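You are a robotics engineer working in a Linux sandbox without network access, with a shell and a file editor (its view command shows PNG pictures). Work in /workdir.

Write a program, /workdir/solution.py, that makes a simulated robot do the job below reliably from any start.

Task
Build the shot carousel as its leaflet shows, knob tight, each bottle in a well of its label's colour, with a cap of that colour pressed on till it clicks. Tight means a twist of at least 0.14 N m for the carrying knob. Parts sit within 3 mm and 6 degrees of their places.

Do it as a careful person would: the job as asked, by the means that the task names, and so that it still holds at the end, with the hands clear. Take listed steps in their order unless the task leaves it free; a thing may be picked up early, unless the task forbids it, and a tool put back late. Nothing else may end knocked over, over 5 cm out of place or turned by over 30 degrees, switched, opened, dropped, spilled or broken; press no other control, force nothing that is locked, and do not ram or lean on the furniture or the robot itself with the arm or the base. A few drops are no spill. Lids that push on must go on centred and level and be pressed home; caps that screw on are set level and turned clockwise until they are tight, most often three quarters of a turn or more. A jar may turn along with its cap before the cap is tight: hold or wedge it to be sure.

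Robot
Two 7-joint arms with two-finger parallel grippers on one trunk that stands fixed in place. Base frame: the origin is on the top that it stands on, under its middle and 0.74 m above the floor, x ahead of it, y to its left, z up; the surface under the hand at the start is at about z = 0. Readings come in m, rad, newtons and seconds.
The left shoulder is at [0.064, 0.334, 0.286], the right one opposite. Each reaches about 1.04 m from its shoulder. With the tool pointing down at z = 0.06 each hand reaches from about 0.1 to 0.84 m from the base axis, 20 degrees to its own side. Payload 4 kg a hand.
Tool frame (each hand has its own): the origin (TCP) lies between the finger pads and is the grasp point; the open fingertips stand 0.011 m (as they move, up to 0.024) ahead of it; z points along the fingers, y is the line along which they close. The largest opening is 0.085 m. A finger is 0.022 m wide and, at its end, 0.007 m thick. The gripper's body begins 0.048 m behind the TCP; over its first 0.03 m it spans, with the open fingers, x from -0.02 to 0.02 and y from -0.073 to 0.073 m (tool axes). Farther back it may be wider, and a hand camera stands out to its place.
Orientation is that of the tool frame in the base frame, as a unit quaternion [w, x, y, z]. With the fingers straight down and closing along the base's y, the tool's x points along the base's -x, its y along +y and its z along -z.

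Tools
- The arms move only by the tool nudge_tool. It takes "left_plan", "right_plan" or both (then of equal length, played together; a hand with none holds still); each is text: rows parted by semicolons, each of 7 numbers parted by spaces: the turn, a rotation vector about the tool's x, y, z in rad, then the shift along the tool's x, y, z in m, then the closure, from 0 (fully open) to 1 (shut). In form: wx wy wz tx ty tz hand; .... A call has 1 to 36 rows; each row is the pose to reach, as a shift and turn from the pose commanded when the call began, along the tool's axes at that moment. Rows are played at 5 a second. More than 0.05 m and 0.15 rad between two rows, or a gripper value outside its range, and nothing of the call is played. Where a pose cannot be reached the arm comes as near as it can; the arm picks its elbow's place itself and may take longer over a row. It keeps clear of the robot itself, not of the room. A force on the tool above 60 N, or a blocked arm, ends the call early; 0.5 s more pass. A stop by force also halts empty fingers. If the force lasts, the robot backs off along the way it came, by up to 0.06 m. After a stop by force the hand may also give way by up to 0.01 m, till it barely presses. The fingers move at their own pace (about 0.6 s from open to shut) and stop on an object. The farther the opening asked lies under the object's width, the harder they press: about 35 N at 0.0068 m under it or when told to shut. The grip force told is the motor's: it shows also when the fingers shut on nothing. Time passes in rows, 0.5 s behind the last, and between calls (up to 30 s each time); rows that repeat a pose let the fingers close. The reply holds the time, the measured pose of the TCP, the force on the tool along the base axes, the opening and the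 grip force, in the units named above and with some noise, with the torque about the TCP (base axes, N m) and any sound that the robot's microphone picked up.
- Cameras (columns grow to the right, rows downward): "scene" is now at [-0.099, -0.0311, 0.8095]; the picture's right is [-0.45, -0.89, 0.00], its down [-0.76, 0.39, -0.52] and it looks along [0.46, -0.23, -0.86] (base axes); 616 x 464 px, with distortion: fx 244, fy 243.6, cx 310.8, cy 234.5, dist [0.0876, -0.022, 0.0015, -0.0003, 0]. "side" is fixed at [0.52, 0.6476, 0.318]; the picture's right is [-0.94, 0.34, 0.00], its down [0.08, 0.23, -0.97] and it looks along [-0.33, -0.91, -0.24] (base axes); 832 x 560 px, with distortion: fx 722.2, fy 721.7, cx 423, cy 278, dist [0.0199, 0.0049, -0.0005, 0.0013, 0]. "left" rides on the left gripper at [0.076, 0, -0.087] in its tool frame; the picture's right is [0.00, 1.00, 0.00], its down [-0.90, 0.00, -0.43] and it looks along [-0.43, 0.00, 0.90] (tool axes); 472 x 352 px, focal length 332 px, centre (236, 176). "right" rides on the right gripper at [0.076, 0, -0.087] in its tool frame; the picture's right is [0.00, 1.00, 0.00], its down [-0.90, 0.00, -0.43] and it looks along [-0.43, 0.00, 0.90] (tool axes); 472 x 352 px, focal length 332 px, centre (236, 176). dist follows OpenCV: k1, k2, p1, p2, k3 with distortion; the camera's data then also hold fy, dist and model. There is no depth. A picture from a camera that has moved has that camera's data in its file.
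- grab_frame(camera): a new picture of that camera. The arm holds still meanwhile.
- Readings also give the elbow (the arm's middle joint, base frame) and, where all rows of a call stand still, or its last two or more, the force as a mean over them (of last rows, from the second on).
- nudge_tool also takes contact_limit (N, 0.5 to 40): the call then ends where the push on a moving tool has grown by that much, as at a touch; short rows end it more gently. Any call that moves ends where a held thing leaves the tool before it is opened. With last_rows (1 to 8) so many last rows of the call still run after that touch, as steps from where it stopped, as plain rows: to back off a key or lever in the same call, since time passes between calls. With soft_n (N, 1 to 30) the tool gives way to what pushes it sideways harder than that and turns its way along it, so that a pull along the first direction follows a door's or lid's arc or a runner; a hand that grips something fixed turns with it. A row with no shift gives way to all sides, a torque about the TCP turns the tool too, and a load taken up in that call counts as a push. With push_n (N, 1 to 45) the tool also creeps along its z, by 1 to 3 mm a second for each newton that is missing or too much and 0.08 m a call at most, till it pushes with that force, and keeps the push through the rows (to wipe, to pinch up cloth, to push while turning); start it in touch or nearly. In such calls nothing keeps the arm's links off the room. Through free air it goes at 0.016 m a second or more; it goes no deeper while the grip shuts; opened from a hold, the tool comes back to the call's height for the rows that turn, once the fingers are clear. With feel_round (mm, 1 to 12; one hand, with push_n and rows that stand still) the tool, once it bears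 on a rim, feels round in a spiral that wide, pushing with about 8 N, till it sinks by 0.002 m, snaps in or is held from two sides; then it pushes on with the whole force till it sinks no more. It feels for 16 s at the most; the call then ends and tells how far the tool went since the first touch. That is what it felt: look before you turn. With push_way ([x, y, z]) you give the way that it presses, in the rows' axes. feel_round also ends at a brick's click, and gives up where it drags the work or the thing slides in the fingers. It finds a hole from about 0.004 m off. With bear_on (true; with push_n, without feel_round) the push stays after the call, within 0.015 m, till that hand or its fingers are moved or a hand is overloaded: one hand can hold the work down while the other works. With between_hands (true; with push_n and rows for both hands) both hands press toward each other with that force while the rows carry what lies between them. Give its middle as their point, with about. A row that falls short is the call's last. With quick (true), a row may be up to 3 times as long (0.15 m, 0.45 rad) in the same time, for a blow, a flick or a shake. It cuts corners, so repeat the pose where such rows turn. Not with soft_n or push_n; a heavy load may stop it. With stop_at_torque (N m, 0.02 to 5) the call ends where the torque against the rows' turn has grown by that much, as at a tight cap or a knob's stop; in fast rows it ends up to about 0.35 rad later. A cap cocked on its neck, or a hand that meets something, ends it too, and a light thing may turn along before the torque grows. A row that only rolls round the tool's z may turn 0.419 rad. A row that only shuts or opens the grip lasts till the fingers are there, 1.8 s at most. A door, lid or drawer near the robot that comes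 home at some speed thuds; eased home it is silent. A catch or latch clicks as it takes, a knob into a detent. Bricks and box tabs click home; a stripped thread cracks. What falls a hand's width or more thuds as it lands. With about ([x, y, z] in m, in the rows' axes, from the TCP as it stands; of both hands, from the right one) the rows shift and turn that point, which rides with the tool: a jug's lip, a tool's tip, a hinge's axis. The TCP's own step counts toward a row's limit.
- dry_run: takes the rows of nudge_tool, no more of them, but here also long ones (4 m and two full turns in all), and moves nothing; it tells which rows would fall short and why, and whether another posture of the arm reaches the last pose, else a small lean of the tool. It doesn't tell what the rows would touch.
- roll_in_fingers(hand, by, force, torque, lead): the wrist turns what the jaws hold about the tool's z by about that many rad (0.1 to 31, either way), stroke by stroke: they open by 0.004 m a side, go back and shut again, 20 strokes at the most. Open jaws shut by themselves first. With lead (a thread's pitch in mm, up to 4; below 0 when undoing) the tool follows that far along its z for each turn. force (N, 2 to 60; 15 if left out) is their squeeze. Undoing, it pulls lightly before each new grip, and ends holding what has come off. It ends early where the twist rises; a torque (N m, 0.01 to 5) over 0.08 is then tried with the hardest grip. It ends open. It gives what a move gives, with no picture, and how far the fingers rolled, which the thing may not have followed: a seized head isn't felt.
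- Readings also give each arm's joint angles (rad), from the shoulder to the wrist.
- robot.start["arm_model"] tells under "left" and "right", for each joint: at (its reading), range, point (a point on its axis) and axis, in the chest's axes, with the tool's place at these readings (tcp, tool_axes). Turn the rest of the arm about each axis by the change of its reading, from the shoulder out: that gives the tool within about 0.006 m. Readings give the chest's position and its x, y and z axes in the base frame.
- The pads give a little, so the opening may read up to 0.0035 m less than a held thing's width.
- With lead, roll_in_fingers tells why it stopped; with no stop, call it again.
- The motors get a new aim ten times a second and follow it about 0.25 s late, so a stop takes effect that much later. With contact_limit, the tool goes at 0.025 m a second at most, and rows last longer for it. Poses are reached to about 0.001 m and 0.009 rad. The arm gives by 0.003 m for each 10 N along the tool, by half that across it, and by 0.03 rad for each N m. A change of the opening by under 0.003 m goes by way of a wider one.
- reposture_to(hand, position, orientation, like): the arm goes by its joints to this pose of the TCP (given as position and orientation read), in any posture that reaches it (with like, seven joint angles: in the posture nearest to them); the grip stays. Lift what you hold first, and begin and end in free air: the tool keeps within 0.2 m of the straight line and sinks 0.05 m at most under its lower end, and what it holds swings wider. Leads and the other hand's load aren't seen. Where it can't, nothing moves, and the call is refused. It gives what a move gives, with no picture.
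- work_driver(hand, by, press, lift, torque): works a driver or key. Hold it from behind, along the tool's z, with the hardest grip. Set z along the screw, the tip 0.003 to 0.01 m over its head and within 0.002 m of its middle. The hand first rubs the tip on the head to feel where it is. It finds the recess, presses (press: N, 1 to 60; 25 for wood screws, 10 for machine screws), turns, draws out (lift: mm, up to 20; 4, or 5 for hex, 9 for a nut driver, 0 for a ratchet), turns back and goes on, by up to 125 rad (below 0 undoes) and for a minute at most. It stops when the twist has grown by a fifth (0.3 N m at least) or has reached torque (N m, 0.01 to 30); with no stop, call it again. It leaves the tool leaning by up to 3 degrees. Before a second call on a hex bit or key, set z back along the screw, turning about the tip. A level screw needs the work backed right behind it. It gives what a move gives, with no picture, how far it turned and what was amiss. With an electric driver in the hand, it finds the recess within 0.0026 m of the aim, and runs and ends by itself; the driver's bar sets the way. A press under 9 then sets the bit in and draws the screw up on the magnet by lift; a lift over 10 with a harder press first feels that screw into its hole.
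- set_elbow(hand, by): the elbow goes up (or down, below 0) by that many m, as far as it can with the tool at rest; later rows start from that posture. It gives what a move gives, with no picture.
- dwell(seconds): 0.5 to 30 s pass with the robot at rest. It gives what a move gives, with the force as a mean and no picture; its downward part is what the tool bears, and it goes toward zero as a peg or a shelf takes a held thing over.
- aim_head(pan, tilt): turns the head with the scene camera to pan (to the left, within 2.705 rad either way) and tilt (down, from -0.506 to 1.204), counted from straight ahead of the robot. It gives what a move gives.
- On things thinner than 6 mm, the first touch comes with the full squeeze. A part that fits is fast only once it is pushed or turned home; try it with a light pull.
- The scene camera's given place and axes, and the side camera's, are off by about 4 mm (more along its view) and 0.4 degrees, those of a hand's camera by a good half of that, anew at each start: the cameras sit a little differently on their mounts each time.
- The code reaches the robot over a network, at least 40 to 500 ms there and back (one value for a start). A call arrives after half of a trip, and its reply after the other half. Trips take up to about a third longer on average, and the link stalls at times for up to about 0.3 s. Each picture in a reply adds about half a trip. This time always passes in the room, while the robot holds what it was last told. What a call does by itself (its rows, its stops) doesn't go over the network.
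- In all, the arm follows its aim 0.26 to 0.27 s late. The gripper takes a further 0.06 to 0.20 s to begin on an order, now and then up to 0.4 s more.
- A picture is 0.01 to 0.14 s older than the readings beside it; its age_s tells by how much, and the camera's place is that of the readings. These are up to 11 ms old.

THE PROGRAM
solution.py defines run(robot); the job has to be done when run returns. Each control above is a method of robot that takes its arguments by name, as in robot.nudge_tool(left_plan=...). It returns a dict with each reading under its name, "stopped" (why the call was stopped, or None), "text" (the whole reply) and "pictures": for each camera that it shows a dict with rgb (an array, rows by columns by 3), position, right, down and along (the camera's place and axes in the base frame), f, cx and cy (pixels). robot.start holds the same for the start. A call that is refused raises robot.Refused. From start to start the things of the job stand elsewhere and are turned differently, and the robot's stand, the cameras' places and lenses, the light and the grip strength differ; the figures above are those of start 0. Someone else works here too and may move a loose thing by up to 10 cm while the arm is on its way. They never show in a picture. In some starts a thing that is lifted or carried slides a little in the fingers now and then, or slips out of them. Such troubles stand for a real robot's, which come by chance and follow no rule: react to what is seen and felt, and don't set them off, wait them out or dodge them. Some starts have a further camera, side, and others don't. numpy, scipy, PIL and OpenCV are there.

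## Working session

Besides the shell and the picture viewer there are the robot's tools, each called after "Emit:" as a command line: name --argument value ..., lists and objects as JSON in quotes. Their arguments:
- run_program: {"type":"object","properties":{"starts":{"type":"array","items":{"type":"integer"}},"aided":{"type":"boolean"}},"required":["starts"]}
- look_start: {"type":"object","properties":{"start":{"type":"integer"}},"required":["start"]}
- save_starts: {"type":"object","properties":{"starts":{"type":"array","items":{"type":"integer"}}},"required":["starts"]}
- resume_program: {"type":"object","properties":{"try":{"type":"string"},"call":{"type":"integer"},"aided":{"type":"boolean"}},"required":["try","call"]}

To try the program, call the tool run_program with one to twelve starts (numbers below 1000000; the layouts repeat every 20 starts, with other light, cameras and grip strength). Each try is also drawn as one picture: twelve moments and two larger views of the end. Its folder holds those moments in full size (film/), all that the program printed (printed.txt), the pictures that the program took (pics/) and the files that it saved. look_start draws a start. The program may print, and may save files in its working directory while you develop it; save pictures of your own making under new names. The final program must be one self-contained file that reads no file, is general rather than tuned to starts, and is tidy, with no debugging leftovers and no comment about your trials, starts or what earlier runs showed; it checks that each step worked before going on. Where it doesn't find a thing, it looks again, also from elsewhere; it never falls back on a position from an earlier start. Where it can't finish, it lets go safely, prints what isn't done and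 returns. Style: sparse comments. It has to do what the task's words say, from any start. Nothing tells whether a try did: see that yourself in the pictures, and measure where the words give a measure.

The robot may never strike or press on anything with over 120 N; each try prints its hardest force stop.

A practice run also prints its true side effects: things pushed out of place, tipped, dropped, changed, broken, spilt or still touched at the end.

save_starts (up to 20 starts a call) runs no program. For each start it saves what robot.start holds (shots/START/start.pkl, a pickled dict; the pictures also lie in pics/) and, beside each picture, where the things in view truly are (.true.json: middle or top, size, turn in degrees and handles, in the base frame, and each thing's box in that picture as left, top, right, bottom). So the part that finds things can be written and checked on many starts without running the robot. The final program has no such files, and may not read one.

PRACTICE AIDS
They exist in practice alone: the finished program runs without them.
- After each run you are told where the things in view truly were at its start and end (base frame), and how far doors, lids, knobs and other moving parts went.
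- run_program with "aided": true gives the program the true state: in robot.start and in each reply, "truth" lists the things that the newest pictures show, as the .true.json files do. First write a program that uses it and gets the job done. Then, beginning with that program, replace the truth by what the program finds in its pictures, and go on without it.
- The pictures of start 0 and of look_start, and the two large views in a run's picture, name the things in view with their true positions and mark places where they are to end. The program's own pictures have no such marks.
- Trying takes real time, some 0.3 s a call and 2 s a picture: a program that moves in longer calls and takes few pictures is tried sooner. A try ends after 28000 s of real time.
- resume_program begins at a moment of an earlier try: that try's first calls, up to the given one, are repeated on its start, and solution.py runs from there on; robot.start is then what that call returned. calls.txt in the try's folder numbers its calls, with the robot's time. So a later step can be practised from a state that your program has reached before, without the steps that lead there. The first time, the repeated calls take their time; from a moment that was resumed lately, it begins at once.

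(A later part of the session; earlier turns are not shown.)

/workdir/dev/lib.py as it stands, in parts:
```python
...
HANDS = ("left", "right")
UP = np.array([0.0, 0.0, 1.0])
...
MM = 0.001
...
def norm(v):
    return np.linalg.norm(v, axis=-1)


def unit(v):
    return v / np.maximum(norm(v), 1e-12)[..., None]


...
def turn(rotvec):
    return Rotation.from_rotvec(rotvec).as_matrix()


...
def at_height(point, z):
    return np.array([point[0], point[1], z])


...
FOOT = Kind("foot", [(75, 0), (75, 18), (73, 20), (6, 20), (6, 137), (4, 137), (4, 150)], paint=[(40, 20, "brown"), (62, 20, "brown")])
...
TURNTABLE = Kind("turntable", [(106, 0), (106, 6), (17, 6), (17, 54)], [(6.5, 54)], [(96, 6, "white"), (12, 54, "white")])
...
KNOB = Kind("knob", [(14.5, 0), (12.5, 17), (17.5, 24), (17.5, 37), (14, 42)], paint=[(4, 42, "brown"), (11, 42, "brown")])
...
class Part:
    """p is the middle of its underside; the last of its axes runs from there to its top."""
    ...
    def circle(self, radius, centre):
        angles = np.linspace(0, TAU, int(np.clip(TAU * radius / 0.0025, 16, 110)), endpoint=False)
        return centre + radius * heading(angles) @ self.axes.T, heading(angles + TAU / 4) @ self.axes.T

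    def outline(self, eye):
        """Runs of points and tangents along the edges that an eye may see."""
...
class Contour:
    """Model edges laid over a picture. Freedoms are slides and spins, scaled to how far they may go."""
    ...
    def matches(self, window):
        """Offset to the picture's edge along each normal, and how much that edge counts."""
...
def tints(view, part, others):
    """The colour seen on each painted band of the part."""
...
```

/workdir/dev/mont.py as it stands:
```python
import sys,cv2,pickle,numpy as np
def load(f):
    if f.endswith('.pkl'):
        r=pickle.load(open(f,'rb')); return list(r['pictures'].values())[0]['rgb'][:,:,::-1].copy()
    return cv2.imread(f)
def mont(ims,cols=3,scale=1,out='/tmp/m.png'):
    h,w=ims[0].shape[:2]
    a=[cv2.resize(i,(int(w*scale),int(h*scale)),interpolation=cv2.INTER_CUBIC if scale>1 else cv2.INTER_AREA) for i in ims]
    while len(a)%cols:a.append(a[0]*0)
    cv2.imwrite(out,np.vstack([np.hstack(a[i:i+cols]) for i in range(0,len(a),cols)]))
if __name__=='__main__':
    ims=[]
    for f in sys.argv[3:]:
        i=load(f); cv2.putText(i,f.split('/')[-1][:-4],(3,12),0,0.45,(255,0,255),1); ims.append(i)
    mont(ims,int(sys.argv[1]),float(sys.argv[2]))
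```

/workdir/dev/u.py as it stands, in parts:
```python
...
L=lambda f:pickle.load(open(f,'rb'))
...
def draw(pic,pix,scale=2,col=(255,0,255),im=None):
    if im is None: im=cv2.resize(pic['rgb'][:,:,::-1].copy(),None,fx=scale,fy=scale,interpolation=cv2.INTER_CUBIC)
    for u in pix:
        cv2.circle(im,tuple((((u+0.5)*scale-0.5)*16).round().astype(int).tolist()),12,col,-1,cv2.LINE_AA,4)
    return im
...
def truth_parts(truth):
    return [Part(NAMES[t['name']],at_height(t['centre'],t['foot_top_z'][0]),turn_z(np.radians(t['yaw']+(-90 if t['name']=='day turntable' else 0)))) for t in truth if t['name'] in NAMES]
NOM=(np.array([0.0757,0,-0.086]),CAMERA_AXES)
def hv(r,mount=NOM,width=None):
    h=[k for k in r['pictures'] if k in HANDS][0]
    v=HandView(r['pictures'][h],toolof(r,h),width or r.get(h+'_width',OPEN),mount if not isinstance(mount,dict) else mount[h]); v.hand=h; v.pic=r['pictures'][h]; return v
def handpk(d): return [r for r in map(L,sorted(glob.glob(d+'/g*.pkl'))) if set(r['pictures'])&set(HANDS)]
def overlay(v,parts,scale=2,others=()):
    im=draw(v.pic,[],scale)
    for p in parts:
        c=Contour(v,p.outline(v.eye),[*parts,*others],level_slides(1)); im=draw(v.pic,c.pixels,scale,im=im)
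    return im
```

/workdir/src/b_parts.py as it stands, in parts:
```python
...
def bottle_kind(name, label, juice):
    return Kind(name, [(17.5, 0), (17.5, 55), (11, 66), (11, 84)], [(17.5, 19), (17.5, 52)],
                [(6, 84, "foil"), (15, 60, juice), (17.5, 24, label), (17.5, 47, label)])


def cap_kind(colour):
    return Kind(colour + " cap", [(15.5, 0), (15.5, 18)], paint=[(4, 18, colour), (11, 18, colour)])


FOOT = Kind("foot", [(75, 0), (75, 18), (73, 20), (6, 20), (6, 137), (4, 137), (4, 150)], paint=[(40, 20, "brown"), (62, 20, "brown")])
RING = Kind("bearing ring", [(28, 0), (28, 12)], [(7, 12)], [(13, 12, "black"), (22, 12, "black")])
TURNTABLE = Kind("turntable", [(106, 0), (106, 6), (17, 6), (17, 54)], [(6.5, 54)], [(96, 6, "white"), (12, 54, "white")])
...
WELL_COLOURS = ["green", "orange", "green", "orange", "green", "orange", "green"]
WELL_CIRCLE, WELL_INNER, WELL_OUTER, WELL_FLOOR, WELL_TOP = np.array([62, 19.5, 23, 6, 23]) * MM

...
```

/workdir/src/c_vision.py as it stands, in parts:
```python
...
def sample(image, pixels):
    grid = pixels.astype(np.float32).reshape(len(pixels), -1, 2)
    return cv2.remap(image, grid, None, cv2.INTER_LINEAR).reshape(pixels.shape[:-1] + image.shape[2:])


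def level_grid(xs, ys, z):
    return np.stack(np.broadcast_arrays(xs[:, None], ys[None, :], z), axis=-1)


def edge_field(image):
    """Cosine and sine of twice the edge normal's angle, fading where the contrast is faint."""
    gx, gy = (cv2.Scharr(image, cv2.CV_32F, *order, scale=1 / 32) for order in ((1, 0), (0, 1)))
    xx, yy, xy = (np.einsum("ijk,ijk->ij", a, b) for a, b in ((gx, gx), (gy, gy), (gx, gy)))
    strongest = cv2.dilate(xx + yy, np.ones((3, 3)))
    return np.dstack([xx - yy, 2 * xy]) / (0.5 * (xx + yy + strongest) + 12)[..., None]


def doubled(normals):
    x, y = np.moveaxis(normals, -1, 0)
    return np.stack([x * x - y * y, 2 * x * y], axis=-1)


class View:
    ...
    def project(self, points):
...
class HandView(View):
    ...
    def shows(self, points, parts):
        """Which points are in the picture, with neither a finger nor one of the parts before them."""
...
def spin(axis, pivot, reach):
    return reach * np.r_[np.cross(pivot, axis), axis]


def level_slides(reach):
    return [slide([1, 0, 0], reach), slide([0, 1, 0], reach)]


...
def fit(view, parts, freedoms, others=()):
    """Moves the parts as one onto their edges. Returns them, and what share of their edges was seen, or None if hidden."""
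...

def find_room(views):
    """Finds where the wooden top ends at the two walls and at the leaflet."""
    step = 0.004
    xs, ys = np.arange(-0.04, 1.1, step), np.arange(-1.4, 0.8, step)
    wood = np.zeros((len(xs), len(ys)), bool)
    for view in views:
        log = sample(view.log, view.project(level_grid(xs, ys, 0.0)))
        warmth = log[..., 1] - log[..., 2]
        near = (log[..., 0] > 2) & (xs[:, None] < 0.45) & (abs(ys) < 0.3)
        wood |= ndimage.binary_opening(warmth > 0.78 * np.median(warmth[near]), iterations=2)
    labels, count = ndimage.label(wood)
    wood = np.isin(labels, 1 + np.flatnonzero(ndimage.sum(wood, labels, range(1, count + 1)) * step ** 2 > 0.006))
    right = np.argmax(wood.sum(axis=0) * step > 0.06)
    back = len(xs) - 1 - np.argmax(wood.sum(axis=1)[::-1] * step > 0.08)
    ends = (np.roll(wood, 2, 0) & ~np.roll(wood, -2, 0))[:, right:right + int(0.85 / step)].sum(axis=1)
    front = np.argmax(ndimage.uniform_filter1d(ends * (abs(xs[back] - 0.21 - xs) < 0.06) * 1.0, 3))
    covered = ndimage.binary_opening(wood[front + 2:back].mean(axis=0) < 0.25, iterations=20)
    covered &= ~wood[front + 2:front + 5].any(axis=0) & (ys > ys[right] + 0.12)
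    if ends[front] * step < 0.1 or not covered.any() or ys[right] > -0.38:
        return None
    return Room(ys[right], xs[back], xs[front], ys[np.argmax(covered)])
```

Emit:
run_program --starts '[3,5,8,12,14,16,18]' --aided true

```text
start 3: the program ran to its end; ended at 129 s after 108 calls; force stops 0; side effects: none; picture: runs/013_start3/film.png
truly, at the start (base frame, m): carousel foot middle [0.35, 0.069, 0.075], turned -95.0 degrees; bearing ring middle [0.475, 0.185, 0.006], turned -90.0 degrees; day turntable middle [0.321, 0.298, 0.027], turned -89.0 degrees; ginger shot bottle middle [0.175, 0.02, 0.042], turned -171.0 degrees; turmeric shot bottle middle [0.307, -0.331, 0.042], turned 72.0 degrees; ginger shot bottle middle [0.25, -0.202, 0.042], turned 79.0 degrees; turmeric shot bottle middle [0.421, -0.235, 0.042], turned 171.0 degrees; ginger shot bottle middle [0.153, -0.118, 0.042], turned 95.0 degrees; turmeric shot bottle middle [0.417, -0.086, 0.042], turned -24.0 degrees; ginger shot bottle middle [0.428, -0.371, 0.042], turned -110.0 degrees; column sleeve middle [0.36, -0.056, 0.025], turned 0.0 degrees; green shot cap middle [0.249, -0.129, 0.009], turned -72.0 degrees; orange shot cap middle [0.416, -0.164, 0.009], turned 122.0 degrees; green shot cap middle [0.357, -0.151, 0.009], turned 87.0 degrees; orange shot cap middle [0.086, -0.208, 0.009], turned 30.0 degrees; green shot cap middle [0.153, -0.203, 0.009], turned -99.0 degrees
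truly, at the end (base frame, m): carousel foot middle [0.35, 0.069, 0.075], turned -95.0 degrees; bearing ring middle [0.475, 0.185, 0.006], turned -90.0 degrees; day turntable middle [0.321, 0.298, 0.027], turned -89.0 degrees; ginger shot bottle middle [0.175, 0.02, 0.042], turned -171.0 degrees; turmeric shot bottle middle [0.307, -0.331, 0.042], turned 72.0 degrees; ginger shot bottle middle [0.25, -0.202, 0.042], turned 79.0 degrees; turmeric shot bottle middle [0.421, -0.235, 0.042], turned 171.0 degrees; ginger shot bottle middle [0.153, -0.118, 0.042], turned 95.0 degrees; turmeric shot bottle middle [0.417, -0.086, 0.042], turned -24.0 degrees; ginger shot bottle middle [0.428, -0.371, 0.042], turned -110.0 degrees; column sleeve middle [0.36, -0.056, 0.025], turned 0.0 degrees; green shot cap middle [0.249, -0.129, 0.009], turned -72.0 degrees; orange shot cap middle [0.416, -0.164, 0.009], turned 122.0 degrees; green shot cap middle [0.357, -0.151, 0.009], turned 87.0 degrees; orange shot cap middle [0.086, -0.208, 0.009], turned 30.0 degrees; green shot cap middle [0.153, -0.203, 0.009], turned -99.0 degrees
real 125

start 5: the program ran to its end; ended at 178 s after 110 calls; force stops 0; side effects: none; picture: runs/013_start5/film.png
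truly, at the start (base frame, m): carousel foot middle [0.341, 0.072, 0.075], turned 87.0 degrees; bearing ring middle [0.468, 0.113, 0.006], turned 83.0 degrees; day turntable middle [0.301, 0.292, 0.027], turned -6.0 degrees; ginger shot bottle middle [0.297, -0.059, 0.042], turned 15.0 degrees; turmeric shot bottle middle [0.185, 0.045, 0.042], turned 21.0 degrees; ginger shot bottle middle [0.069, -0.067, 0.042], turned 147.0 degrees; turmeric shot bottle middle [0.412, -0.271, 0.042], turned 1.0 degrees; ginger shot bottle middle [0.654, -0.159, 0.042], turned -29.0 degrees; turmeric shot bottle middle [0.475, -0.012, 0.042], turned 19.0 degrees; ginger shot bottle middle [0.489, -0.077, 0.042], turned 57.0 degrees; column sleeve middle [0.366, -0.108, 0.025], turned 66.0 degrees; green shot cap middle [0.341, -0.165, 0.009], turned 147.0 degrees; orange shot cap middle [0.426, -0.168, 0.009], turned -40.0 degrees; green shot cap middle [0.224, -0.02, 0.009], turned 126.0 degrees; orange shot cap middle [0.193, -0.111, 0.009], turned 118.0 degrees; green shot cap middle [0.337, -0.23, 0.009], turned -57.0 degrees
truly, at the end (base frame, m): carousel foot middle [0.341, 0.072, 0.075], turned 87.0 degrees; bearing ring middle [0.468, 0.113, 0.006], turned 83.0 degrees; day turntable middle [0.301, 0.292, 0.027], turned -6.0 degrees; ginger shot bottle middle [0.297, -0.059, 0.042], turned 15.0 degrees; turmeric shot bottle middle [0.185, 0.045, 0.042], turned 21.0 degrees; ginger shot bottle middle [0.069, -0.067, 0.042], turned 147.0 degrees; turmeric shot bottle middle [0.412, -0.271, 0.042], turned 1.0 degrees; ginger shot bottle middle [0.654, -0.159, 0.042], turned -29.0 degrees; turmeric shot bottle middle [0.475, -0.012, 0.042], turned 19.0 degrees; ginger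 shot bottle middle [0.489, -0.077, 0.042], turned 57.0 degrees; column sleeve middle [0.366, -0.108, 0.025], turned 66.0 degrees; green shot cap middle [0.341, -0.165, 0.009], turned 147.0 degrees; orange shot cap middle [0.426, -0.168, 0.009], turned -40.0 degrees; green shot cap middle [0.224, -0.02, 0.009], turned 126.0 degrees; orange shot cap middle [0.193, -0.111, 0.009], turned 118.0 degrees; green shot cap middle [0.337, -0.23, 0.009], turned -57.0 degrees
real 163

start 8: the program ran to its end; ended at 161 s after 113 calls; force stops 0; side effects: none; picture: runs/013_start8/film.png
truly, at the start (base frame, m): carousel foot middle [0.339, 0.049, 0.075], turned -87.0 degrees; bearing ring middle [0.484, 0.301, 0.006], turned -161.0 degrees; day turntable middle [0.279, 0.285, 0.027], turned 83.0 degrees; ginger shot bottle middle [0.487, 0.139, 0.042], turned 138.0 degrees; turmeric shot bottle middle [0.407, -0.21, 0.042], turned -14.0 degrees; ginger shot bottle middle [0.141, 0.042, 0.042], turned -13.0 degrees; turmeric shot bottle middle [0.277, -0.232, 0.042], turned 121.0 degrees; ginger shot bottle middle [0.5, -0.073, 0.042], turned -177.0 degrees; turmeric shot bottle middle [0.418, -0.306, 0.042], turned 153.0 degrees; ginger shot bottle middle [0.277, -0.37, 0.042], turned -179.0 degrees; column sleeve middle [0.49, -0.169, 0.025], turned -65.0 degrees; green shot cap middle [0.292, -0.141, 0.009], turned -26.0 degrees; orange shot cap middle [0.485, 0.06, 0.009], turned -167.0 degrees; green shot cap middle [0.159, -0.212, 0.009], turned 45.0 degrees; orange shot cap middle [0.388, -0.09, 0.009], turned -73.0 degrees; green shot cap middle [0.213, -0.048, 0.009], turned -132.0 degrees
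truly, at the end (base frame, m): carousel foot middle [0.339, 0.049, 0.075], turned -87.0 degrees; bearing ring middle [0.484, 0.301, 0.006], turned -161.0 degrees; day turntable middle [0.279, 0.285, 0.027], turned 83.0 degrees; ginger shot bottle middle [0.487, 0.139, 0.042], turned 138.0 degrees; turmeric shot bottle middle [0.407, -0.21, 0.042], turned -14.0 degrees; ginger shot bottle middle [0.141, 0.042, 0.042], turned -13.0 degrees; turmeric shot bottle middle [0.277, -0.232, 0.042], turned 121.0 degrees; ginger shot bottle middle [0.5, -0.073, 0.042], turned -177.0 degrees; turmeric shot bottle middle [0.418, -0.306, 0.042], turned 153.0 degrees; ginger shot bottle middle [0.277, -0.37, 0.042], turned -179.0 degrees; column sleeve middle [0.49, -0.169, 0.025], turned -65.0 degrees; green shot cap middle [0.292, -0.141, 0.009], turned -26.0 degrees; orange shot cap middle [0.485, 0.06, 0.009], turned -167.0 degrees; green shot cap middle [0.159, -0.212, 0.009], turned 45.0 degrees; orange shot cap middle [0.388, -0.09, 0.009], turned -73.0 degrees; green shot cap middle [0.213, -0.048, 0.009], turned -132.0 degrees
real 152

start 12: the program ran to its end; ended at 197 s after 115 calls; force stops 0; side effects: none; picture: runs/013_start12/film.png
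truly, at the start (base frame, m): carousel foot middle [0.328, 0.063, 0.075], turned -89.0 degrees; bearing ring middle [0.497, 0.032, 0.006], turned 173.0 degrees; day turntable middle [0.32, 0.279, 0.027], turned 81.0 degrees; ginger shot bottle middle [0.06, -0.122, 0.042], turned -74.0 degrees; turmeric shot bottle middle [0.174, -0.095, 0.042], turned 157.0 degrees; ginger shot bottle middle [0.181, -0.304, 0.042], turned -81.0 degrees; turmeric shot bottle middle [0.297, -0.057, 0.042], turned 40.0 degrees; ginger shot bottle middle [0.508, -0.181, 0.042], turned 163.0 degrees; turmeric shot bottle middle [0.267, -0.226, 0.042], turned -67.0 degrees; ginger shot bottle middle [0.33, -0.146, 0.042], turned -29.0 degrees; column sleeve middle [0.506, 0.217, 0.025], turned -64.0 degrees; green shot cap middle [0.371, -0.278, 0.009], turned 69.0 degrees; orange shot cap middle [0.18, -0.233, 0.009], turned 59.0 degrees; green shot cap middle [0.207, -0.035, 0.009], turned -43.0 degrees; orange shot cap middle [0.335, -0.216, 0.009], turned -40.0 degrees; green shot cap middle [0.442, -0.112, 0.009], turned -115.0 degrees
truly, at the end (base frame, m): carousel foot middle [0.328, 0.063, 0.075], turned -89.0 degrees; bearing ring middle [0.497, 0.032, 0.006], turned 173.0 degrees; day turntable middle [0.32, 0.279, 0.027], turned 81.0 degrees; ginger shot bottle middle [0.06, -0.122, 0.042], turned -74.0 degrees; turmeric shot bottle middle [0.174, -0.095, 0.042], turned 157.0 degrees; ginger shot bottle middle [0.181, -0.304, 0.042], turned -81.0 degrees; turmeric shot bottle middle [0.297, -0.057, 0.042], turned 40.0 degrees; ginger shot bottle middle [0.508, -0.181, 0.042], turned 163.0 degrees; turmeric shot bottle middle [0.267, -0.226, 0.042], turned -67.0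 degrees; ginger shot bottle middle [0.33, -0.146, 0.042], turned -29.0 degrees; column sleeve middle [0.506, 0.217, 0.025], turned -64.0 degrees; green shot cap middle [0.371, -0.278, 0.009], turned 69.0 degrees; orange shot cap middle [0.18, -0.233, 0.009], turned 59.0 degrees; green shot cap middle [0.207, -0.035, 0.009], turned -43.0 degrees; orange shot cap middle [0.335, -0.216, 0.009], turned -40.0 degrees; green shot cap middle [0.442, -0.112, 0.009], turned -115.0 degrees
no view [ 0.12  -0.328  0.02 ]
real 172

start 14: the program ran to its end; ended at 187 s after 116 calls; force stops 0; side effects: none; picture: runs/013_start14/film.png
truly, at the start (base frame, m): carousel foot middle [0.297, 0.098, 0.075], turned -91.0 degrees; bearing ring middle [0.444, 0.278, 0.006], turned -111.0 degrees; day turntable middle [0.235, 0.339, 0.027], turned -3.0 degrees; ginger shot bottle middle [0.182, -0.033, 0.042], turned 53.0 degrees; turmeric shot bottle middle [0.289, -0.021, 0.042], turned 100.0 degrees; ginger shot bottle middle [0.227, -0.286, 0.042], turned 161.0 degrees; turmeric shot bottle middle [0.207, -0.105, 0.042], turned -13.0 degrees; ginger shot bottle middle [0.412, -0.079, 0.042], turned 86.0 degrees; turmeric shot bottle middle [0.355, -0.287, 0.042], turned -4.0 degrees; ginger shot bottle middle [0.152, -0.31, 0.042], turned -154.0 degrees; column sleeve middle [0.453, 0.138, 0.025], turned 139.0 degrees; green shot cap middle [0.125, -0.228, 0.009], turned -72.0 degrees; orange shot cap middle [0.079, -0.065, 0.009], turned -83.0 degrees; green shot cap middle [0.163, 0.061, 0.009], turned 162.0 degrees; orange shot cap middle [0.132, -0.152, 0.009], turned 149.0 degrees; green shot cap middle [0.453, 0.021, 0.009], turned 107.0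 degrees
truly, at the end (base frame, m): carousel foot middle [0.297, 0.098, 0.075], turned -91.0 degrees; bearing ring middle [0.444, 0.278, 0.006], turned -111.0 degrees; day turntable middle [0.235, 0.339, 0.027], turned -3.0 degrees; ginger shot bottle middle [0.182, -0.033, 0.042], turned 53.0 degrees; turmeric shot bottle middle [0.289, -0.021, 0.042], turned 100.0 degrees; ginger shot bottle middle [0.227, -0.286, 0.042], turned 161.0 degrees; turmeric shot bottle middle [0.207, -0.105, 0.042], turned -13.0 degrees; ginger shot bottle middle [0.412, -0.079, 0.042], turned 86.0 degrees; turmeric shot bottle middle [0.355, -0.287, 0.042], turned -4.0 degrees; ginger shot bottle middle [0.152, -0.31, 0.042], turned -154.0 degrees; column sleeve middle [0.453, 0.138, 0.025], turned 139.0 degrees; green shot cap middle [0.125, -0.228, 0.009], turned -72.0 degrees; orange shot cap middle [0.079, -0.065, 0.009], turned -83.0 degrees; green shot cap middle [0.163, 0.061, 0.009], turned 162.0 degrees; orange shot cap middle [0.132, -0.152, 0.009], turned 149.0 degrees; green shot cap middle [0.453, 0.021, 0.009], turned 107.0 degrees
real 173

start 16: the program ran to its end; ended at 146 s after 112 calls; force stops 0; side effects: none; picture: runs/013_start16/film.png
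truly, at the start (base frame, m): carousel foot middle [0.29, 0.113, 0.075], turned 93.0 degrees; bearing ring middle [0.428, 0.229, 0.006], turned -89.0 degrees; day turntable middle [0.267, 0.327, 0.027], turned -98.0 degrees; ginger shot bottle middle [0.42, 0.096, 0.042], turned -32.0 degrees; turmeric shot bottle middle [0.288, -0.217, 0.042], turned -21.0 degrees; ginger shot bottle middle [0.038, -0.242, 0.042], turned -70.0 degrees; turmeric shot bottle middle [0.36, -0.271, 0.042], turned 0.0 degrees; ginger shot bottle middle [0.302, -0.055, 0.042], turned -97.0 degrees; turmeric shot bottle middle [0.4, -0.126, 0.042], turned -62.0 degrees; ginger shot bottle middle [0.396, -0.186, 0.042], turned 96.0 degrees; column sleeve middle [0.43, 0.002, 0.025], turned -85.0 degrees; green shot cap middle [0.076, 0.07, 0.009], turned -103.0 degrees; orange shot cap middle [0.556, -0.091, 0.009], turned 55.0 degrees; green shot cap middle [0.152, -0.062, 0.009], turned 109.0 degrees; orange shot cap middle [0.155, -0.159, 0.009], turned 109.0 degrees; green shot cap middle [0.119, 0.148, 0.009], turned -94.0 degrees
truly, at the end (base frame, m): carousel foot middle [0.29, 0.113, 0.075], turned 93.0 degrees; bearing ring middle [0.428, 0.229, 0.006], turned -89.0 degrees; day turntable middle [0.267, 0.327, 0.027], turned -98.0 degrees; ginger shot bottle middle [0.42, 0.096, 0.042], turned -32.0 degrees; turmeric shot bottle middle [0.288, -0.217, 0.042], turned -21.0 degrees; ginger shot bottle middle [0.038, -0.242, 0.042], turned -70.0 degrees; turmeric shot bottle middle [0.36, -0.271, 0.042], turned 0.0 degrees; ginger shot bottle middle [0.302, -0.055, 0.042], turned -97.0 degrees; turmeric shot bottle middle [0.4, -0.126, 0.042], turned -62.0 degrees; ginger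 shot bottle middle [0.396, -0.186, 0.042], turned 96.0 degrees; column sleeve middle [0.43, 0.002, 0.025], turned -85.0 degrees; green shot cap middle [0.076, 0.07, 0.009], turned -103.0 degrees; orange shot cap middle [0.556, -0.091, 0.009], turned 55.0 degrees; green shot cap middle [0.152, -0.062, 0.009], turned 109.0 degrees; orange shot cap middle [0.155, -0.159, 0.009], turned 109.0 degrees; green shot cap middle [0.119, 0.148, 0.009], turned -94.0 degrees
real 147

start 18: the program ran to its end; ended at 137 s after 108 calls; force stops 0; side effects: none; picture: runs/013_start18/film.png
truly, at the start (base frame, m): carousel foot middle [0.359, -0.153, 0.075], turned -84.0 degrees; bearing ring middle [0.495, 0.001, 0.006], turned -96.0 degrees; day turntable middle [0.301, 0.077, 0.027], turned -102.0 degrees; ginger shot bottle middle [0.284, -0.467, 0.042], turned -176.0 degrees; turmeric shot bottle middle [0.191, -0.416, 0.042], turned -135.0 degrees; ginger shot bottle middle [0.182, -0.164, 0.042], turned 130.0 degrees; turmeric shot bottle middle [0.391, -0.295, 0.042], turned 55.0 degrees; ginger shot bottle middle [0.484, -0.306, 0.042], turned -169.0 degrees; turmeric shot bottle middle [0.199, -0.228, 0.042], turned 114.0 degrees; ginger shot bottle middle [0.093, -0.473, 0.042], turned 11.0 degrees; column sleeve middle [0.482, -0.078, 0.025], turned -155.0 degrees; green shot cap middle [0.32, -0.357, 0.009], turned 48.0 degrees; orange shot cap middle [0.416, -0.407, 0.009], turned -141.0 degrees; green shot cap middle [0.066, -0.19, 0.009], turned -161.0 degrees; orange shot cap middle [0.555, -0.507, 0.009], turned 101.0 degrees; green shot cap middle [0.183, -0.084, 0.009], turned -159.0 degrees
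truly, at the end (base frame, m): carousel foot middle [0.359, -0.153, 0.075], turned -84.0 degrees; bearing ring middle [0.495, 0.001, 0.006], turned -96.0 degrees; day turntable middle [0.301, 0.077, 0.027], turned -102.0 degrees; ginger shot bottle middle [0.284, -0.467, 0.042], turned -176.0 degrees; turmeric shot bottle middle [0.191, -0.416, 0.042], turned -135.0 degrees; ginger shot bottle middle [0.182, -0.164, 0.042], turned 130.0 degrees; turmeric shot bottle middle [0.391, -0.295, 0.042], turned 55.0 degrees; ginger shot bottle middle [0.484, -0.306, 0.042], turned -169.0 degrees; turmeric shot bottle middle [0.199, -0.228, 0.042], turned 114.0 degrees; ginger shot bottle middle [0.093, -0.473, 0.042], turned 11.0 degrees; column sleeve middle [0.482, -0.078, 0.025], turned -155.0 degrees; green shot cap middle [0.32, -0.357, 0.009], turned 48.0 degrees; orange shot cap middle [0.416, -0.407, 0.009], turned -141.0 degrees; green shot cap middle [0.066, -0.19, 0.009], turned -161.0 degrees; orange shot cap middle [0.555, -0.507, 0.009], turned 101.0 degrees; green shot cap middle [0.183, -0.084, 0.009], turned -159.0 degrees
real 124
```

```bash
cd /workdir && python3 - <<'E'
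import numpy as np,glob
x=np.vstack([np.loadtxt(f) for f in glob.glob('/workdir/runs/013*/creep.txt')])*1000
np.set_printoptions(suppress=True,precision=2)
print(x.std(0),abs(x).max(0))
s=open('src/c_vision.py').read()
b=s.index("def find_room")
s=s[:b]+'''def find_rims(view, radius, z):
    """Middles of level circles of this radius at this height, the clearest first."""
    above = view.eye[2] - z
    corners = np.array([[x, y, 1] for x in (-0.72, 0.72) for y in (-0.54, 0.54)]) @ view.axes
    spots = view.eye[:2] + corners[:, :2] * above / np.maximum(-corners[:, 2:], 0.5)
    step = max(1.1 * above / view.focal[0], 0.6 * MM)
    xs, ys = (np.arange(low, high, step) for low, high in zip(spots.min(axis=0), spots.max(axis=0)))
    edges = edge_field(sample(view.tones, view.project(level_grid(xs, ys, z))))
    ticks = np.arange(-int(radius / step) - 2, int(radius / step) + 3)
    offsets = np.dstack(np.meshgrid(ticks, ticks))
    ring = np.exp(-((norm(offsets) - radius / step) / 0.7) ** 2)
    score = sum(cv2.filter2D(edges[..., i], -1, ring * doubled(unit(offsets))[..., i]) for i in (0, 1)) / ring.sum()
    i, j = np.nonzero((score > 0.22) & (score == cv2.dilate(score, np.ones((7, 7)))))
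    return np.c_[xs[i], ys[j]][np.argsort(-score[i, j])[:40]]


'''+s[b:]
open('src/c_vision.py','w').write(s)
E
cat > /tmp/t3.py <<'E'
from u import *
from scipy.optimize import least_squares
def mountof(x): return NOM[0]+x[:3]*MM, NOM[1]@turn(x[3:]*MM).T
def ba(S,n):
    H=np.array([s[0] for s in S]);P=np.array([s[1][0] for s in S]);R=np.array([s[1][1] for s in S]);U=np.array([s[2] for s in S]);I=np.array([s[3] for s in S]);X=np.array([s[4] for s in S])
    def res(x):
        M=[mountof(x[:6]),mountof(x[6:12])]; pts=X+np.c_[x[12:].reshape(-1,2)*MM,np.zeros(n)][I]
        q=np.einsum('nij,ni->nj',R,pts-P)-np.array([m[0] for m in M])[H]; q=np.einsum('nij,nj->ni',np.array([m[1] for m in M])[H],q)
        return np.r_[((q[:,:2]/q[:,2:]*332.5+[235.5,175.5]-U)/0.7).ravel(),x[:12]/np.tile([3,3,3,5,5,5],2),x[12:]/50]
    o=least_squares(res,np.zeros(12+2*n),loss='soft_l1'); sd=np.sqrt(np.diag(np.linalg.inv(o.jac.T@o.jac)))
    return o.x,np.median(abs(o.fun[:2*len(S)]))*0.7*1.48,sd
MO={}
for d in sorted(glob.glob('/workdir/runs/01[23]_start*')):
    rs=handpk(d); S=[]
    for r in rs:
        v=hv(r); T=truth_parts(r['truth'])
        for i,p in enumerate(T):
            fr=level_slides(0.006)+([spin(UP,p.p,0.05)] if p.kind is TURNTABLE else [])
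            (q,),sup=fit(v,[p],fr,[o for o in T if o is not p])
            if sup is None or sup<0.45 or p.kind is FOOT or not v.shows(p.circle(p.kind.radius,q.middle)[0],[]).mean()>0.8: continue
            S.append((HANDS.index(v.hand),v.tool,v.project(q.middle),i,p.middle))
    x,e,sd=ba(S,16); print(d[-7:],len(S),x[:6].round(1),x[6:12].round(1),'px',round(e,2),'err',x[12:].reshape(-1,2).mean(0).round(2),x[12:].std().round(2),sd[6:12].round(1))
    MO[d]={'left':mountof(x[:6]),'right':mountof(x[6:12])}
pickle.dump(MO,open('/tmp/mounts.pkl','wb'))
E
dev/py /tmp/t3.py
```

```text
[0.24 0.2  0.26 0.03 0.03 0.06 1.39 1.4  2.1  0.44 0.41 0.14] [0.7  0.5  1.1  0.1  0.1  0.1  3.98 5.67 8.71 3.82 2.5  1.55]
_start0 44 [ 0.5  0.5 -1.8  1.3 -0.4 -2.7] [-2.1 -1.2  0.3  0.7 -0.2 -1.8] px 0.12 err [0.02 0.25] 0.4 [1.2 1.3 0.8 2.8 2.9 1.6]
_start1 43 [-1.8 -0.4  1.1  2.2  0.8  0.4] [ 1.5  0.9 -3.8 -0.3  2.3  1.8] px 0.2 err [ 0.03 -0.22] 0.4 [1.7 1.6 1.2 2.9 3.9 2. ]
start15 47 [0. 0. 0. 0. 0. 0.] [-1.6 -0.4 -0.4  0.4 -0.5  1.2] px 0.12 err [-0.03  0.33] 0.54 [1.1 1.1 0.7 2.  2.6 1.5]
start12 75 [-1.   0.7 -4.4 -0.7  0.1 -1.1] [-0.2  0.2 -0.8 -1.2 -3.4 -0. ] px 0.29 err [-0.14 -0.1 ] 0.29 [0.4 0.5 0.4 1.4 1.3 1. ]
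start14 62 [ 1.3 -0.7 -3.5 -0.3  1.5  2.4] [-0.7 -0.4  0.7  5.  -1.2  2.5] px 0.19 err [-0.02 -0.03] 0.33 [0.4 0.5 0.5 1.6 1.4 1.1]
start16 71 [ 2.6 -0.  -3.1  0.2 -0.2 -2. ] [ 0.1  2.  -0.8  1.7  1.7 -1.3] px 0.18 err [ 0.09 -0.05] 0.4 [0.4 0.4 0.4 1.2 1.3 0.9]
start18 68 [-0.2 -0.2 -2.   0.8 -0.3 -0.4] [ 2.1 -1.4 -2.7  0.2  1.   1.3] px 0.21 err [ 0.13 -0.04] 0.31 [0.4 0.4 0.3 1.2 1.2 0.9]
_start3 67 [ 0.  -0.7 -3.7  0.5 -4.2 -3.4] [-2.5 -0.7  0.3 -2.  -2.9 -1.9] px 0.18 err [-0.21  0.01] 0.3 [0.3 0.4 0.5 1.3 1.2 0.9]
_start5 82 [ 0.3 -1.1 -3.  -0.3  0.5  2.5] [ 0.3 -0.8 -3.6  0.1  0.   0.3] px 0.25 err [ 0.05 -0.02] 0.3 [0.3 0.4 0.4 1.3 1.2 0.8]
_start8 73 [ 0.6 -1.3 -3.5 -0.8  0.8  1.2] [-2.  -1.6  2.6 -0.3 -3.   1. ] px 0.2 err [ 0.   -0.02] 0.28 [0.4 0.5 0.4 1.4 1.2 0.9]
```

```bash
cd /workdir && cat > /tmp/t4.py <<'E'
from u import *
MO=L('/tmp/mounts.pkl'); acc={}; crops={}
for d in sorted(glob.glob('/workdir/runs/013_start*')):
    for r in handpk(d):
        v=hv(r,MO[d]); T=truth_parts(r['truth'])
        for xy in find_rims(v,0.0175,0.037)[:12]:
            (k,),sup=fit(v,[Part(KNOB,at_height(xy,0))],level_slides(0.004),T)
            tt=tints(v,k,T)
            if sup and sup>0.3 and len(tt)==2 and all(t[0]<-0.3 and t[1]>0 and t[2]<0.05 for _,t in tt) and min(norm(k.p-o.p)-o.kind.radius for o in T)>0.02: T.append(k)
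        for i,p in enumerate(T):
            if norm(v.eye-p.middle)>0.3: continue
            O=[o for o in T if o is not p]
            fr=level_slides(0.002)+([spin(UP,p.p,0.03)] if p.kind is TURNTABLE else [])
            (q,),sup=fit(v,[p],fr,O)
            if sup is None: continue
            runs=q.outline(v.eye); c=Contour(v,runs,[q,*O],fr); fo,w=c.matches(2)
            pts=np.vstack([a for a,b in runs]); cen=np.vstack([np.broadcast_to(a.mean(0),a.shape) for a,b in runs]); seen=v.shows(pts,[q,*O]); pts=pts[seen]; rad=unit(pts-cen[seen])
            A=np.c_[((v.project(pts+rad*MM)-c.pixels)*c.normals).sum(1),((v.project(pts+UP*MM)-c.pixels)*c.normals).sum(1),((v.project(pts+unit((cen[seen]-q.p)*[1,1,0])*MM)-c.pixels)*c.normals).sum(1)]
            for j in np.unique(c.run):
                key=tuple((p.kind.circles[j]*1000).round(1).tolist()) if j<len(p.kind.circles) else ('well',int((len(runs)-j)%2)) if p.kind is TURNTABLE and j>=len(runs)-14 else None
                if key: acc.setdefault((p.kind.name,str(key)),[]).append(np.c_[A,fo,w][c.run==j])
            u=v.project(q.middle); h=int(max(p.kind.radius,p.kind.height/2)*1.15/norm(v.eye-q.middle)*332)+6
            if (u>h).all() and u[0]<472-h and u[1]<352-h:
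                x,y=(u.astype(int)-h)*4; im=overlay(v,[q],4,O)[y:y+8*h,x:x+8*h]; raw=draw(v.pic,[],4)[y:y+8*h,x:x+8*h]
                crops.setdefault(p.kind.name,[]).append((cv2.resize(im,(340,340),interpolation=cv2.INTER_AREA),cv2.resize(raw,(340,340),interpolation=cv2.INTER_AREA)))
for k,a in sorted(acc.items()):
    a=np.vstack(a); w=a[:,4]; n=3 if 'well' in k[1] else 2; x=np.zeros(n)
    for _ in range(6):
        ww=w/(1+((a[:,3]-a[:,:n]@x)/0.5)**2); x=np.linalg.solve(a[:,:n].T*ww@a[:,:n]+np.eye(n)*3,a[:,:n].T*ww@a[:,3])
    print(*k,len(a),x.round(2),'w',w.mean().round(2),'mad',np.median(abs(a[:,3]-a[:,:n]@x)).round(2))
print({k:len(v) for k,v in crops.items()})
mont([crops[k][i][j] for k,i in (('foot',0),('foot',4),('knob',0),('knob',2),('turmeric bottle',1),('ginger bottle',1)) for j in (0,1)],4)
E
dev/py /tmp/t4.py
```

```text
bearing ring (28.0, 0.0) 250 [-0.16  0.2 ] w 0.78 mad 0.14
bearing ring (28.0, 12.0) 560 [-0.18 -0.26] w 0.83 mad 0.18
bearing ring (7.0, 12.0) 136 [0.46 0.  ] w 0.77 mad 0.32
foot (4.0, 137.0) 192 [0.46 0.21] w 0.53 mad 0.51
foot (4.0, 150.0) 336 [-0.57 -0.27] w 0.52 mad 0.81
foot (6.0, 137.0) 254 [-0.52  0.01] w 0.38 mad 1.08
foot (6.0, 20.0) 220 [-0.28  0.82] w 0.67 mad 0.28
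foot (73.0, 20.0) 2842 [ 1.22 -1.84] w 0.61 mad 0.25
foot (75.0, 0.0) 919 [-0.76 -1.59] w 0.69 mad 0.48
foot (75.0, 18.0) 2785 [-0.37 -0.7 ] w 0.79 mad 0.25
ginger bottle (11.0, 66.0) 347 [0.02 0.29] w 0.68 mad 0.38
ginger bottle (11.0, 84.0) 658 [ 0.08 -0.35] w 0.78 mad 0.57
ginger bottle (17.5, 0.0) 654 [-0.04  0.73] w 0.67 mad 0.37
ginger bottle (17.5, 19.0) 632 [0.11 1.1 ] w 0.89 mad 0.31
ginger bottle (17.5, 52.0) 593 [0.24 0.04] w 0.83 mad 0.21
ginger bottle (17.5, 55.0) 826 [ 0.62 -1.  ] w 0.54 mad 0.53
green cap (15.5, 0.0) 172 [-0.22  0.09] w 0.85 mad 0.19
green cap (15.5, 18.0) 361 [-0.21 -0.5 ] w 0.91 mad 0.23
knob (12.5, 17.0) 3 [ 0.15 -0.11] w 0.72 mad 0.22
knob (14.0, 42.0) 35 [-0.02 -0.01] w 0.57 mad 0.19
knob (14.5, 0.0) 21 [-0.11  0.28] w 0.85 mad 0.22
knob (17.5, 24.0) 22 [-0.04 -0.16] w 0.61 mad 0.36
knob (17.5, 37.0) 34 [ 0.07 -0.2 ] w 0.46 mad 0.43
orange cap (15.5, 0.0) 300 [-0.18  0.04] w 0.83 mad 0.25
orange cap (15.5, 18.0) 599 [-0.13 -0.32] w 0.81 mad 0.3
sleeve (14.0, 0.0) 186 [-0.15  0.27] w 0.57 mad 0.29
sleeve (14.0, 49.0) 350 [-0.17  0.09] w 0.81 mad 0.19
sleeve (6.5, 49.0) 160 [ 0.2  -0.48] w 0.88 mad 0.17
turmeric bottle (11.0, 66.0) 300 [0.21 0.48] w 0.83 mad 0.23
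turmeric bottle (11.0, 84.0) 541 [-0.06  0.09] w 0.81 mad 0.61
turmeric bottle (17.5, 0.0) 541 [-0.13  0.69] w 0.79 mad 0.26
turmeric bottle (17.5, 19.0) 525 [0.27 0.88] w 0.79 mad 0.29
turmeric bottle (17.5, 52.0) 504 [ 0.17 -0.19] w 0.76 mad 0.25
turmeric bottle (17.5, 55.0) 701 [ 0.33 -1.08] w 0.58 mad 0.82
turntable ('well', 0) 4909 [0.67 0.73 0.45] w 0.76 mad 0.41
turntable ('well', 1) 5707 [0.46 0.13 0.82] w 0.83 mad 0.17
turntable (106.0, 0.0) 21 [ 0.39 -0.17] w 0.84 mad 1.22
turntable (106.0, 6.0) 1287 [-0.26 -0.33] w 0.89 mad 0.18
turntable (17.0, 54.0) 588 [-0.1   0.13] w 0.76 mad 0.26
turntable (17.0, 6.0) 284 [-0.15  0.22] w 0.54 mad 0.23
turntable (6.5, 54.0) 224 [-0.12  0.18] w 0.88 mad 0.15
{'sleeve': 10, 'turmeric bottle': 19, 'ginger bottle': 21, 'green cap': 9, 'orange cap': 14, 'foot': 21, 'bearing ring': 8, 'knob': 1}Traceback (most recent call last):
  File "/tmp/t4.py", line 32, in <module>
    mont([crops[k][i][j] for k,i in (('foot',0),('foot',4),('knob',0),('knob',2),('turmeric bottle',1),('ginger bottle',1)) for j in (0,1)],4)
          ~~~~~~~~^^^
IndexError: list index out of range
```

```bash
cd /workdir && sed -i "s/('knob',2)/('sleeve',2)/; s/^    print(\*k/    if 0: print(*k/" /tmp/t4.py && dev/py /tmp/t4.py
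```

```text
{'sleeve': 10, 'turmeric bottle': 19, 'ginger bottle': 21, 'green cap': 9, 'orange cap': 14, 'foot': 21, 'bearing ring': 8, 'knob': 1}
```

View /tmp/m.png

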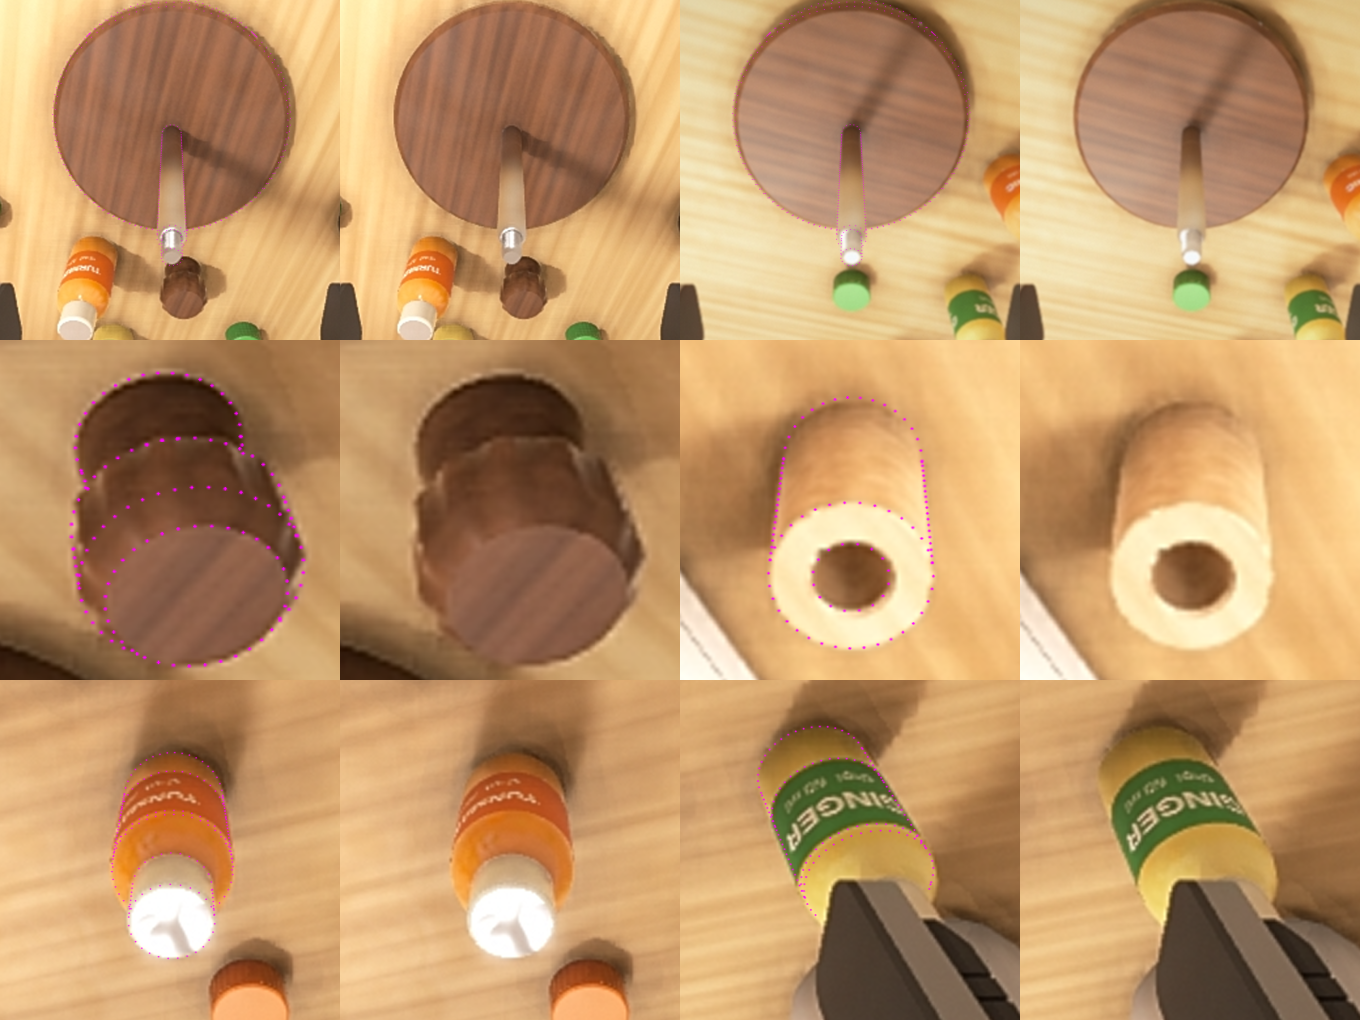

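```bash
cd /workdir && python3 - <<'E'
s=open('src/b_parts.py').read()
s=s.replace("[(17.5, 0), (17.5, 55), (11, 66), (11, 84)], [(17.5, 19), (17.5, 52)]","[(17.2, 0), (17.9, 52.5), (11.2, 66.5), (11.2, 84)], [(17.7, 20)]").replace("(15, 60, juice)","(14.6, 60, juice), ").replace("(17.5, 24, label), (17.5, 47, label)","(17.6, 24, label), (17.9, 48, label)").replace(", ,",",")
s=s.replace("(75, 18), (73, 20), (6, 20), (6, 137), (4, 137), (4, 150)","(75, 17), (72, 20), (6, 20), (6, 135), (4, 135), (3.7, 150)")
s=s.replace("[62, 19.5, 23, 6, 23]","[62.7, 20, 23.5, 6, 23.5]").replace("[(15.5, 0), (15.5, 18)]","[(15.3, 0), (15.3, 17.7)]").replace("[(7, 12)]","[(7.4, 12)]")
open('src/b_parts.py','w').write(s)
E
sed -i "s/if 0: print/print/; s/find_rims(v,0.0175,0.037)\[:12\]/find_rims(v,0.014,0.042)[:20]/; s/t\[0\]<-0.3/t[0]<-0.15/" /tmp/t4.py; dev/py /tmp/t4.py | grep -v "sleeve\|ring"
```

```text
foot (3.7, 150.0) 336 [-0.65 -0.62] w 0.59 mad 0.32
foot (4.0, 135.0) 197 [0.48 0.46] w 0.56 mad 0.43
foot (6.0, 135.0) 257 [-0.24 -0.45] w 0.37 mad 1.48
foot (6.0, 20.0) 218 [ 0.07 -0.21] w 0.65 mad 0.21
foot (72.0, 20.0) 2839 [-0.54  0.72] w 0.79 mad 0.49
foot (75.0, 0.0) 924 [0.04 0.89] w 0.72 mad 0.34
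foot (75.0, 17.0) 2763 [ 0.19 -1.87] w 0.78 mad 0.19
ginger bottle (11.2, 66.5) 361 [-0.01  0.09] w 0.68 mad 0.26
ginger bottle (11.2, 84.0) 682 [ 0.05 -0.63] w 0.78 mad 0.42
ginger bottle (17.2, 0.0) 643 [0.32 1.14] w 0.66 mad 0.29
ginger bottle (17.7, 20.0) 673 [0.13 0.7 ] w 0.88 mad 0.21
ginger bottle (17.9, 52.5) 824 [0.12 0.09] w 0.77 mad 0.23
green cap (15.3, 0.0) 172 [-0.05  0.15] w 0.85 mad 0.18
green cap (15.3, 17.7) 361 [-0.03 -0.16] w 0.91 mad 0.22
knob (12.5, 17.0) 3 [ 0.15 -0.11] w 0.72 mad 0.22
knob (14.0, 42.0) 105 [-0.04  0.13] w 0.67 mad 0.18
knob (14.5, 0.0) 56 [-0.02  0.45] w 0.82 mad 0.21
knob (17.5, 24.0) 63 [-0.03 -0.22] w 0.61 mad 0.47
knob (17.5, 37.0) 120 [ 0.01 -0.53] w 0.51 mad 0.61
orange cap (15.3, 0.0) 301 [-0.    0.01] w 0.83 mad 0.2
orange cap (15.3, 17.7) 600 [ 0.04 -0.05] w 0.82 mad 0.32
turmeric bottle (11.2, 66.5) 310 [0.12 0.24] w 0.83 mad 0.18
turmeric bottle (11.2, 84.0) 563 [-0.12 -0.18] w 0.82 mad 0.59
turmeric bottle (17.2, 0.0) 532 [0.22 1.07] w 0.8 mad 0.2
turmeric bottle (17.7, 20.0) 560 [0.22 0.52] w 0.78 mad 0.19
turmeric bottle (17.9, 52.5) 712 [ 0.04 -0.  ] w 0.74 mad 0.27
turntable ('well', 0) 5008 [0.42 0.28 0.1 ] w 0.83 mad 0.26
turntable ('well', 1) 5906 [-0.01 -0.2   0.15] w 0.85 mad 0.15
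turntable (106.0, 0.0) 21 [ 0.06 -0.13] w 0.67 mad 1.8
turntable (106.0, 6.0) 1287 [-0.32 -0.19] w 0.89 mad 0.17
turntable (17.0, 54.0) 588 [-0.11  0.29] w 0.76 mad 0.21
turntable (17.0, 6.0) 284 [-0.19  0.24] w 0.54 mad 0.2
turntable (6.5, 54.0) 224 [-0.13  0.34] w 0.88 mad 0.14
```

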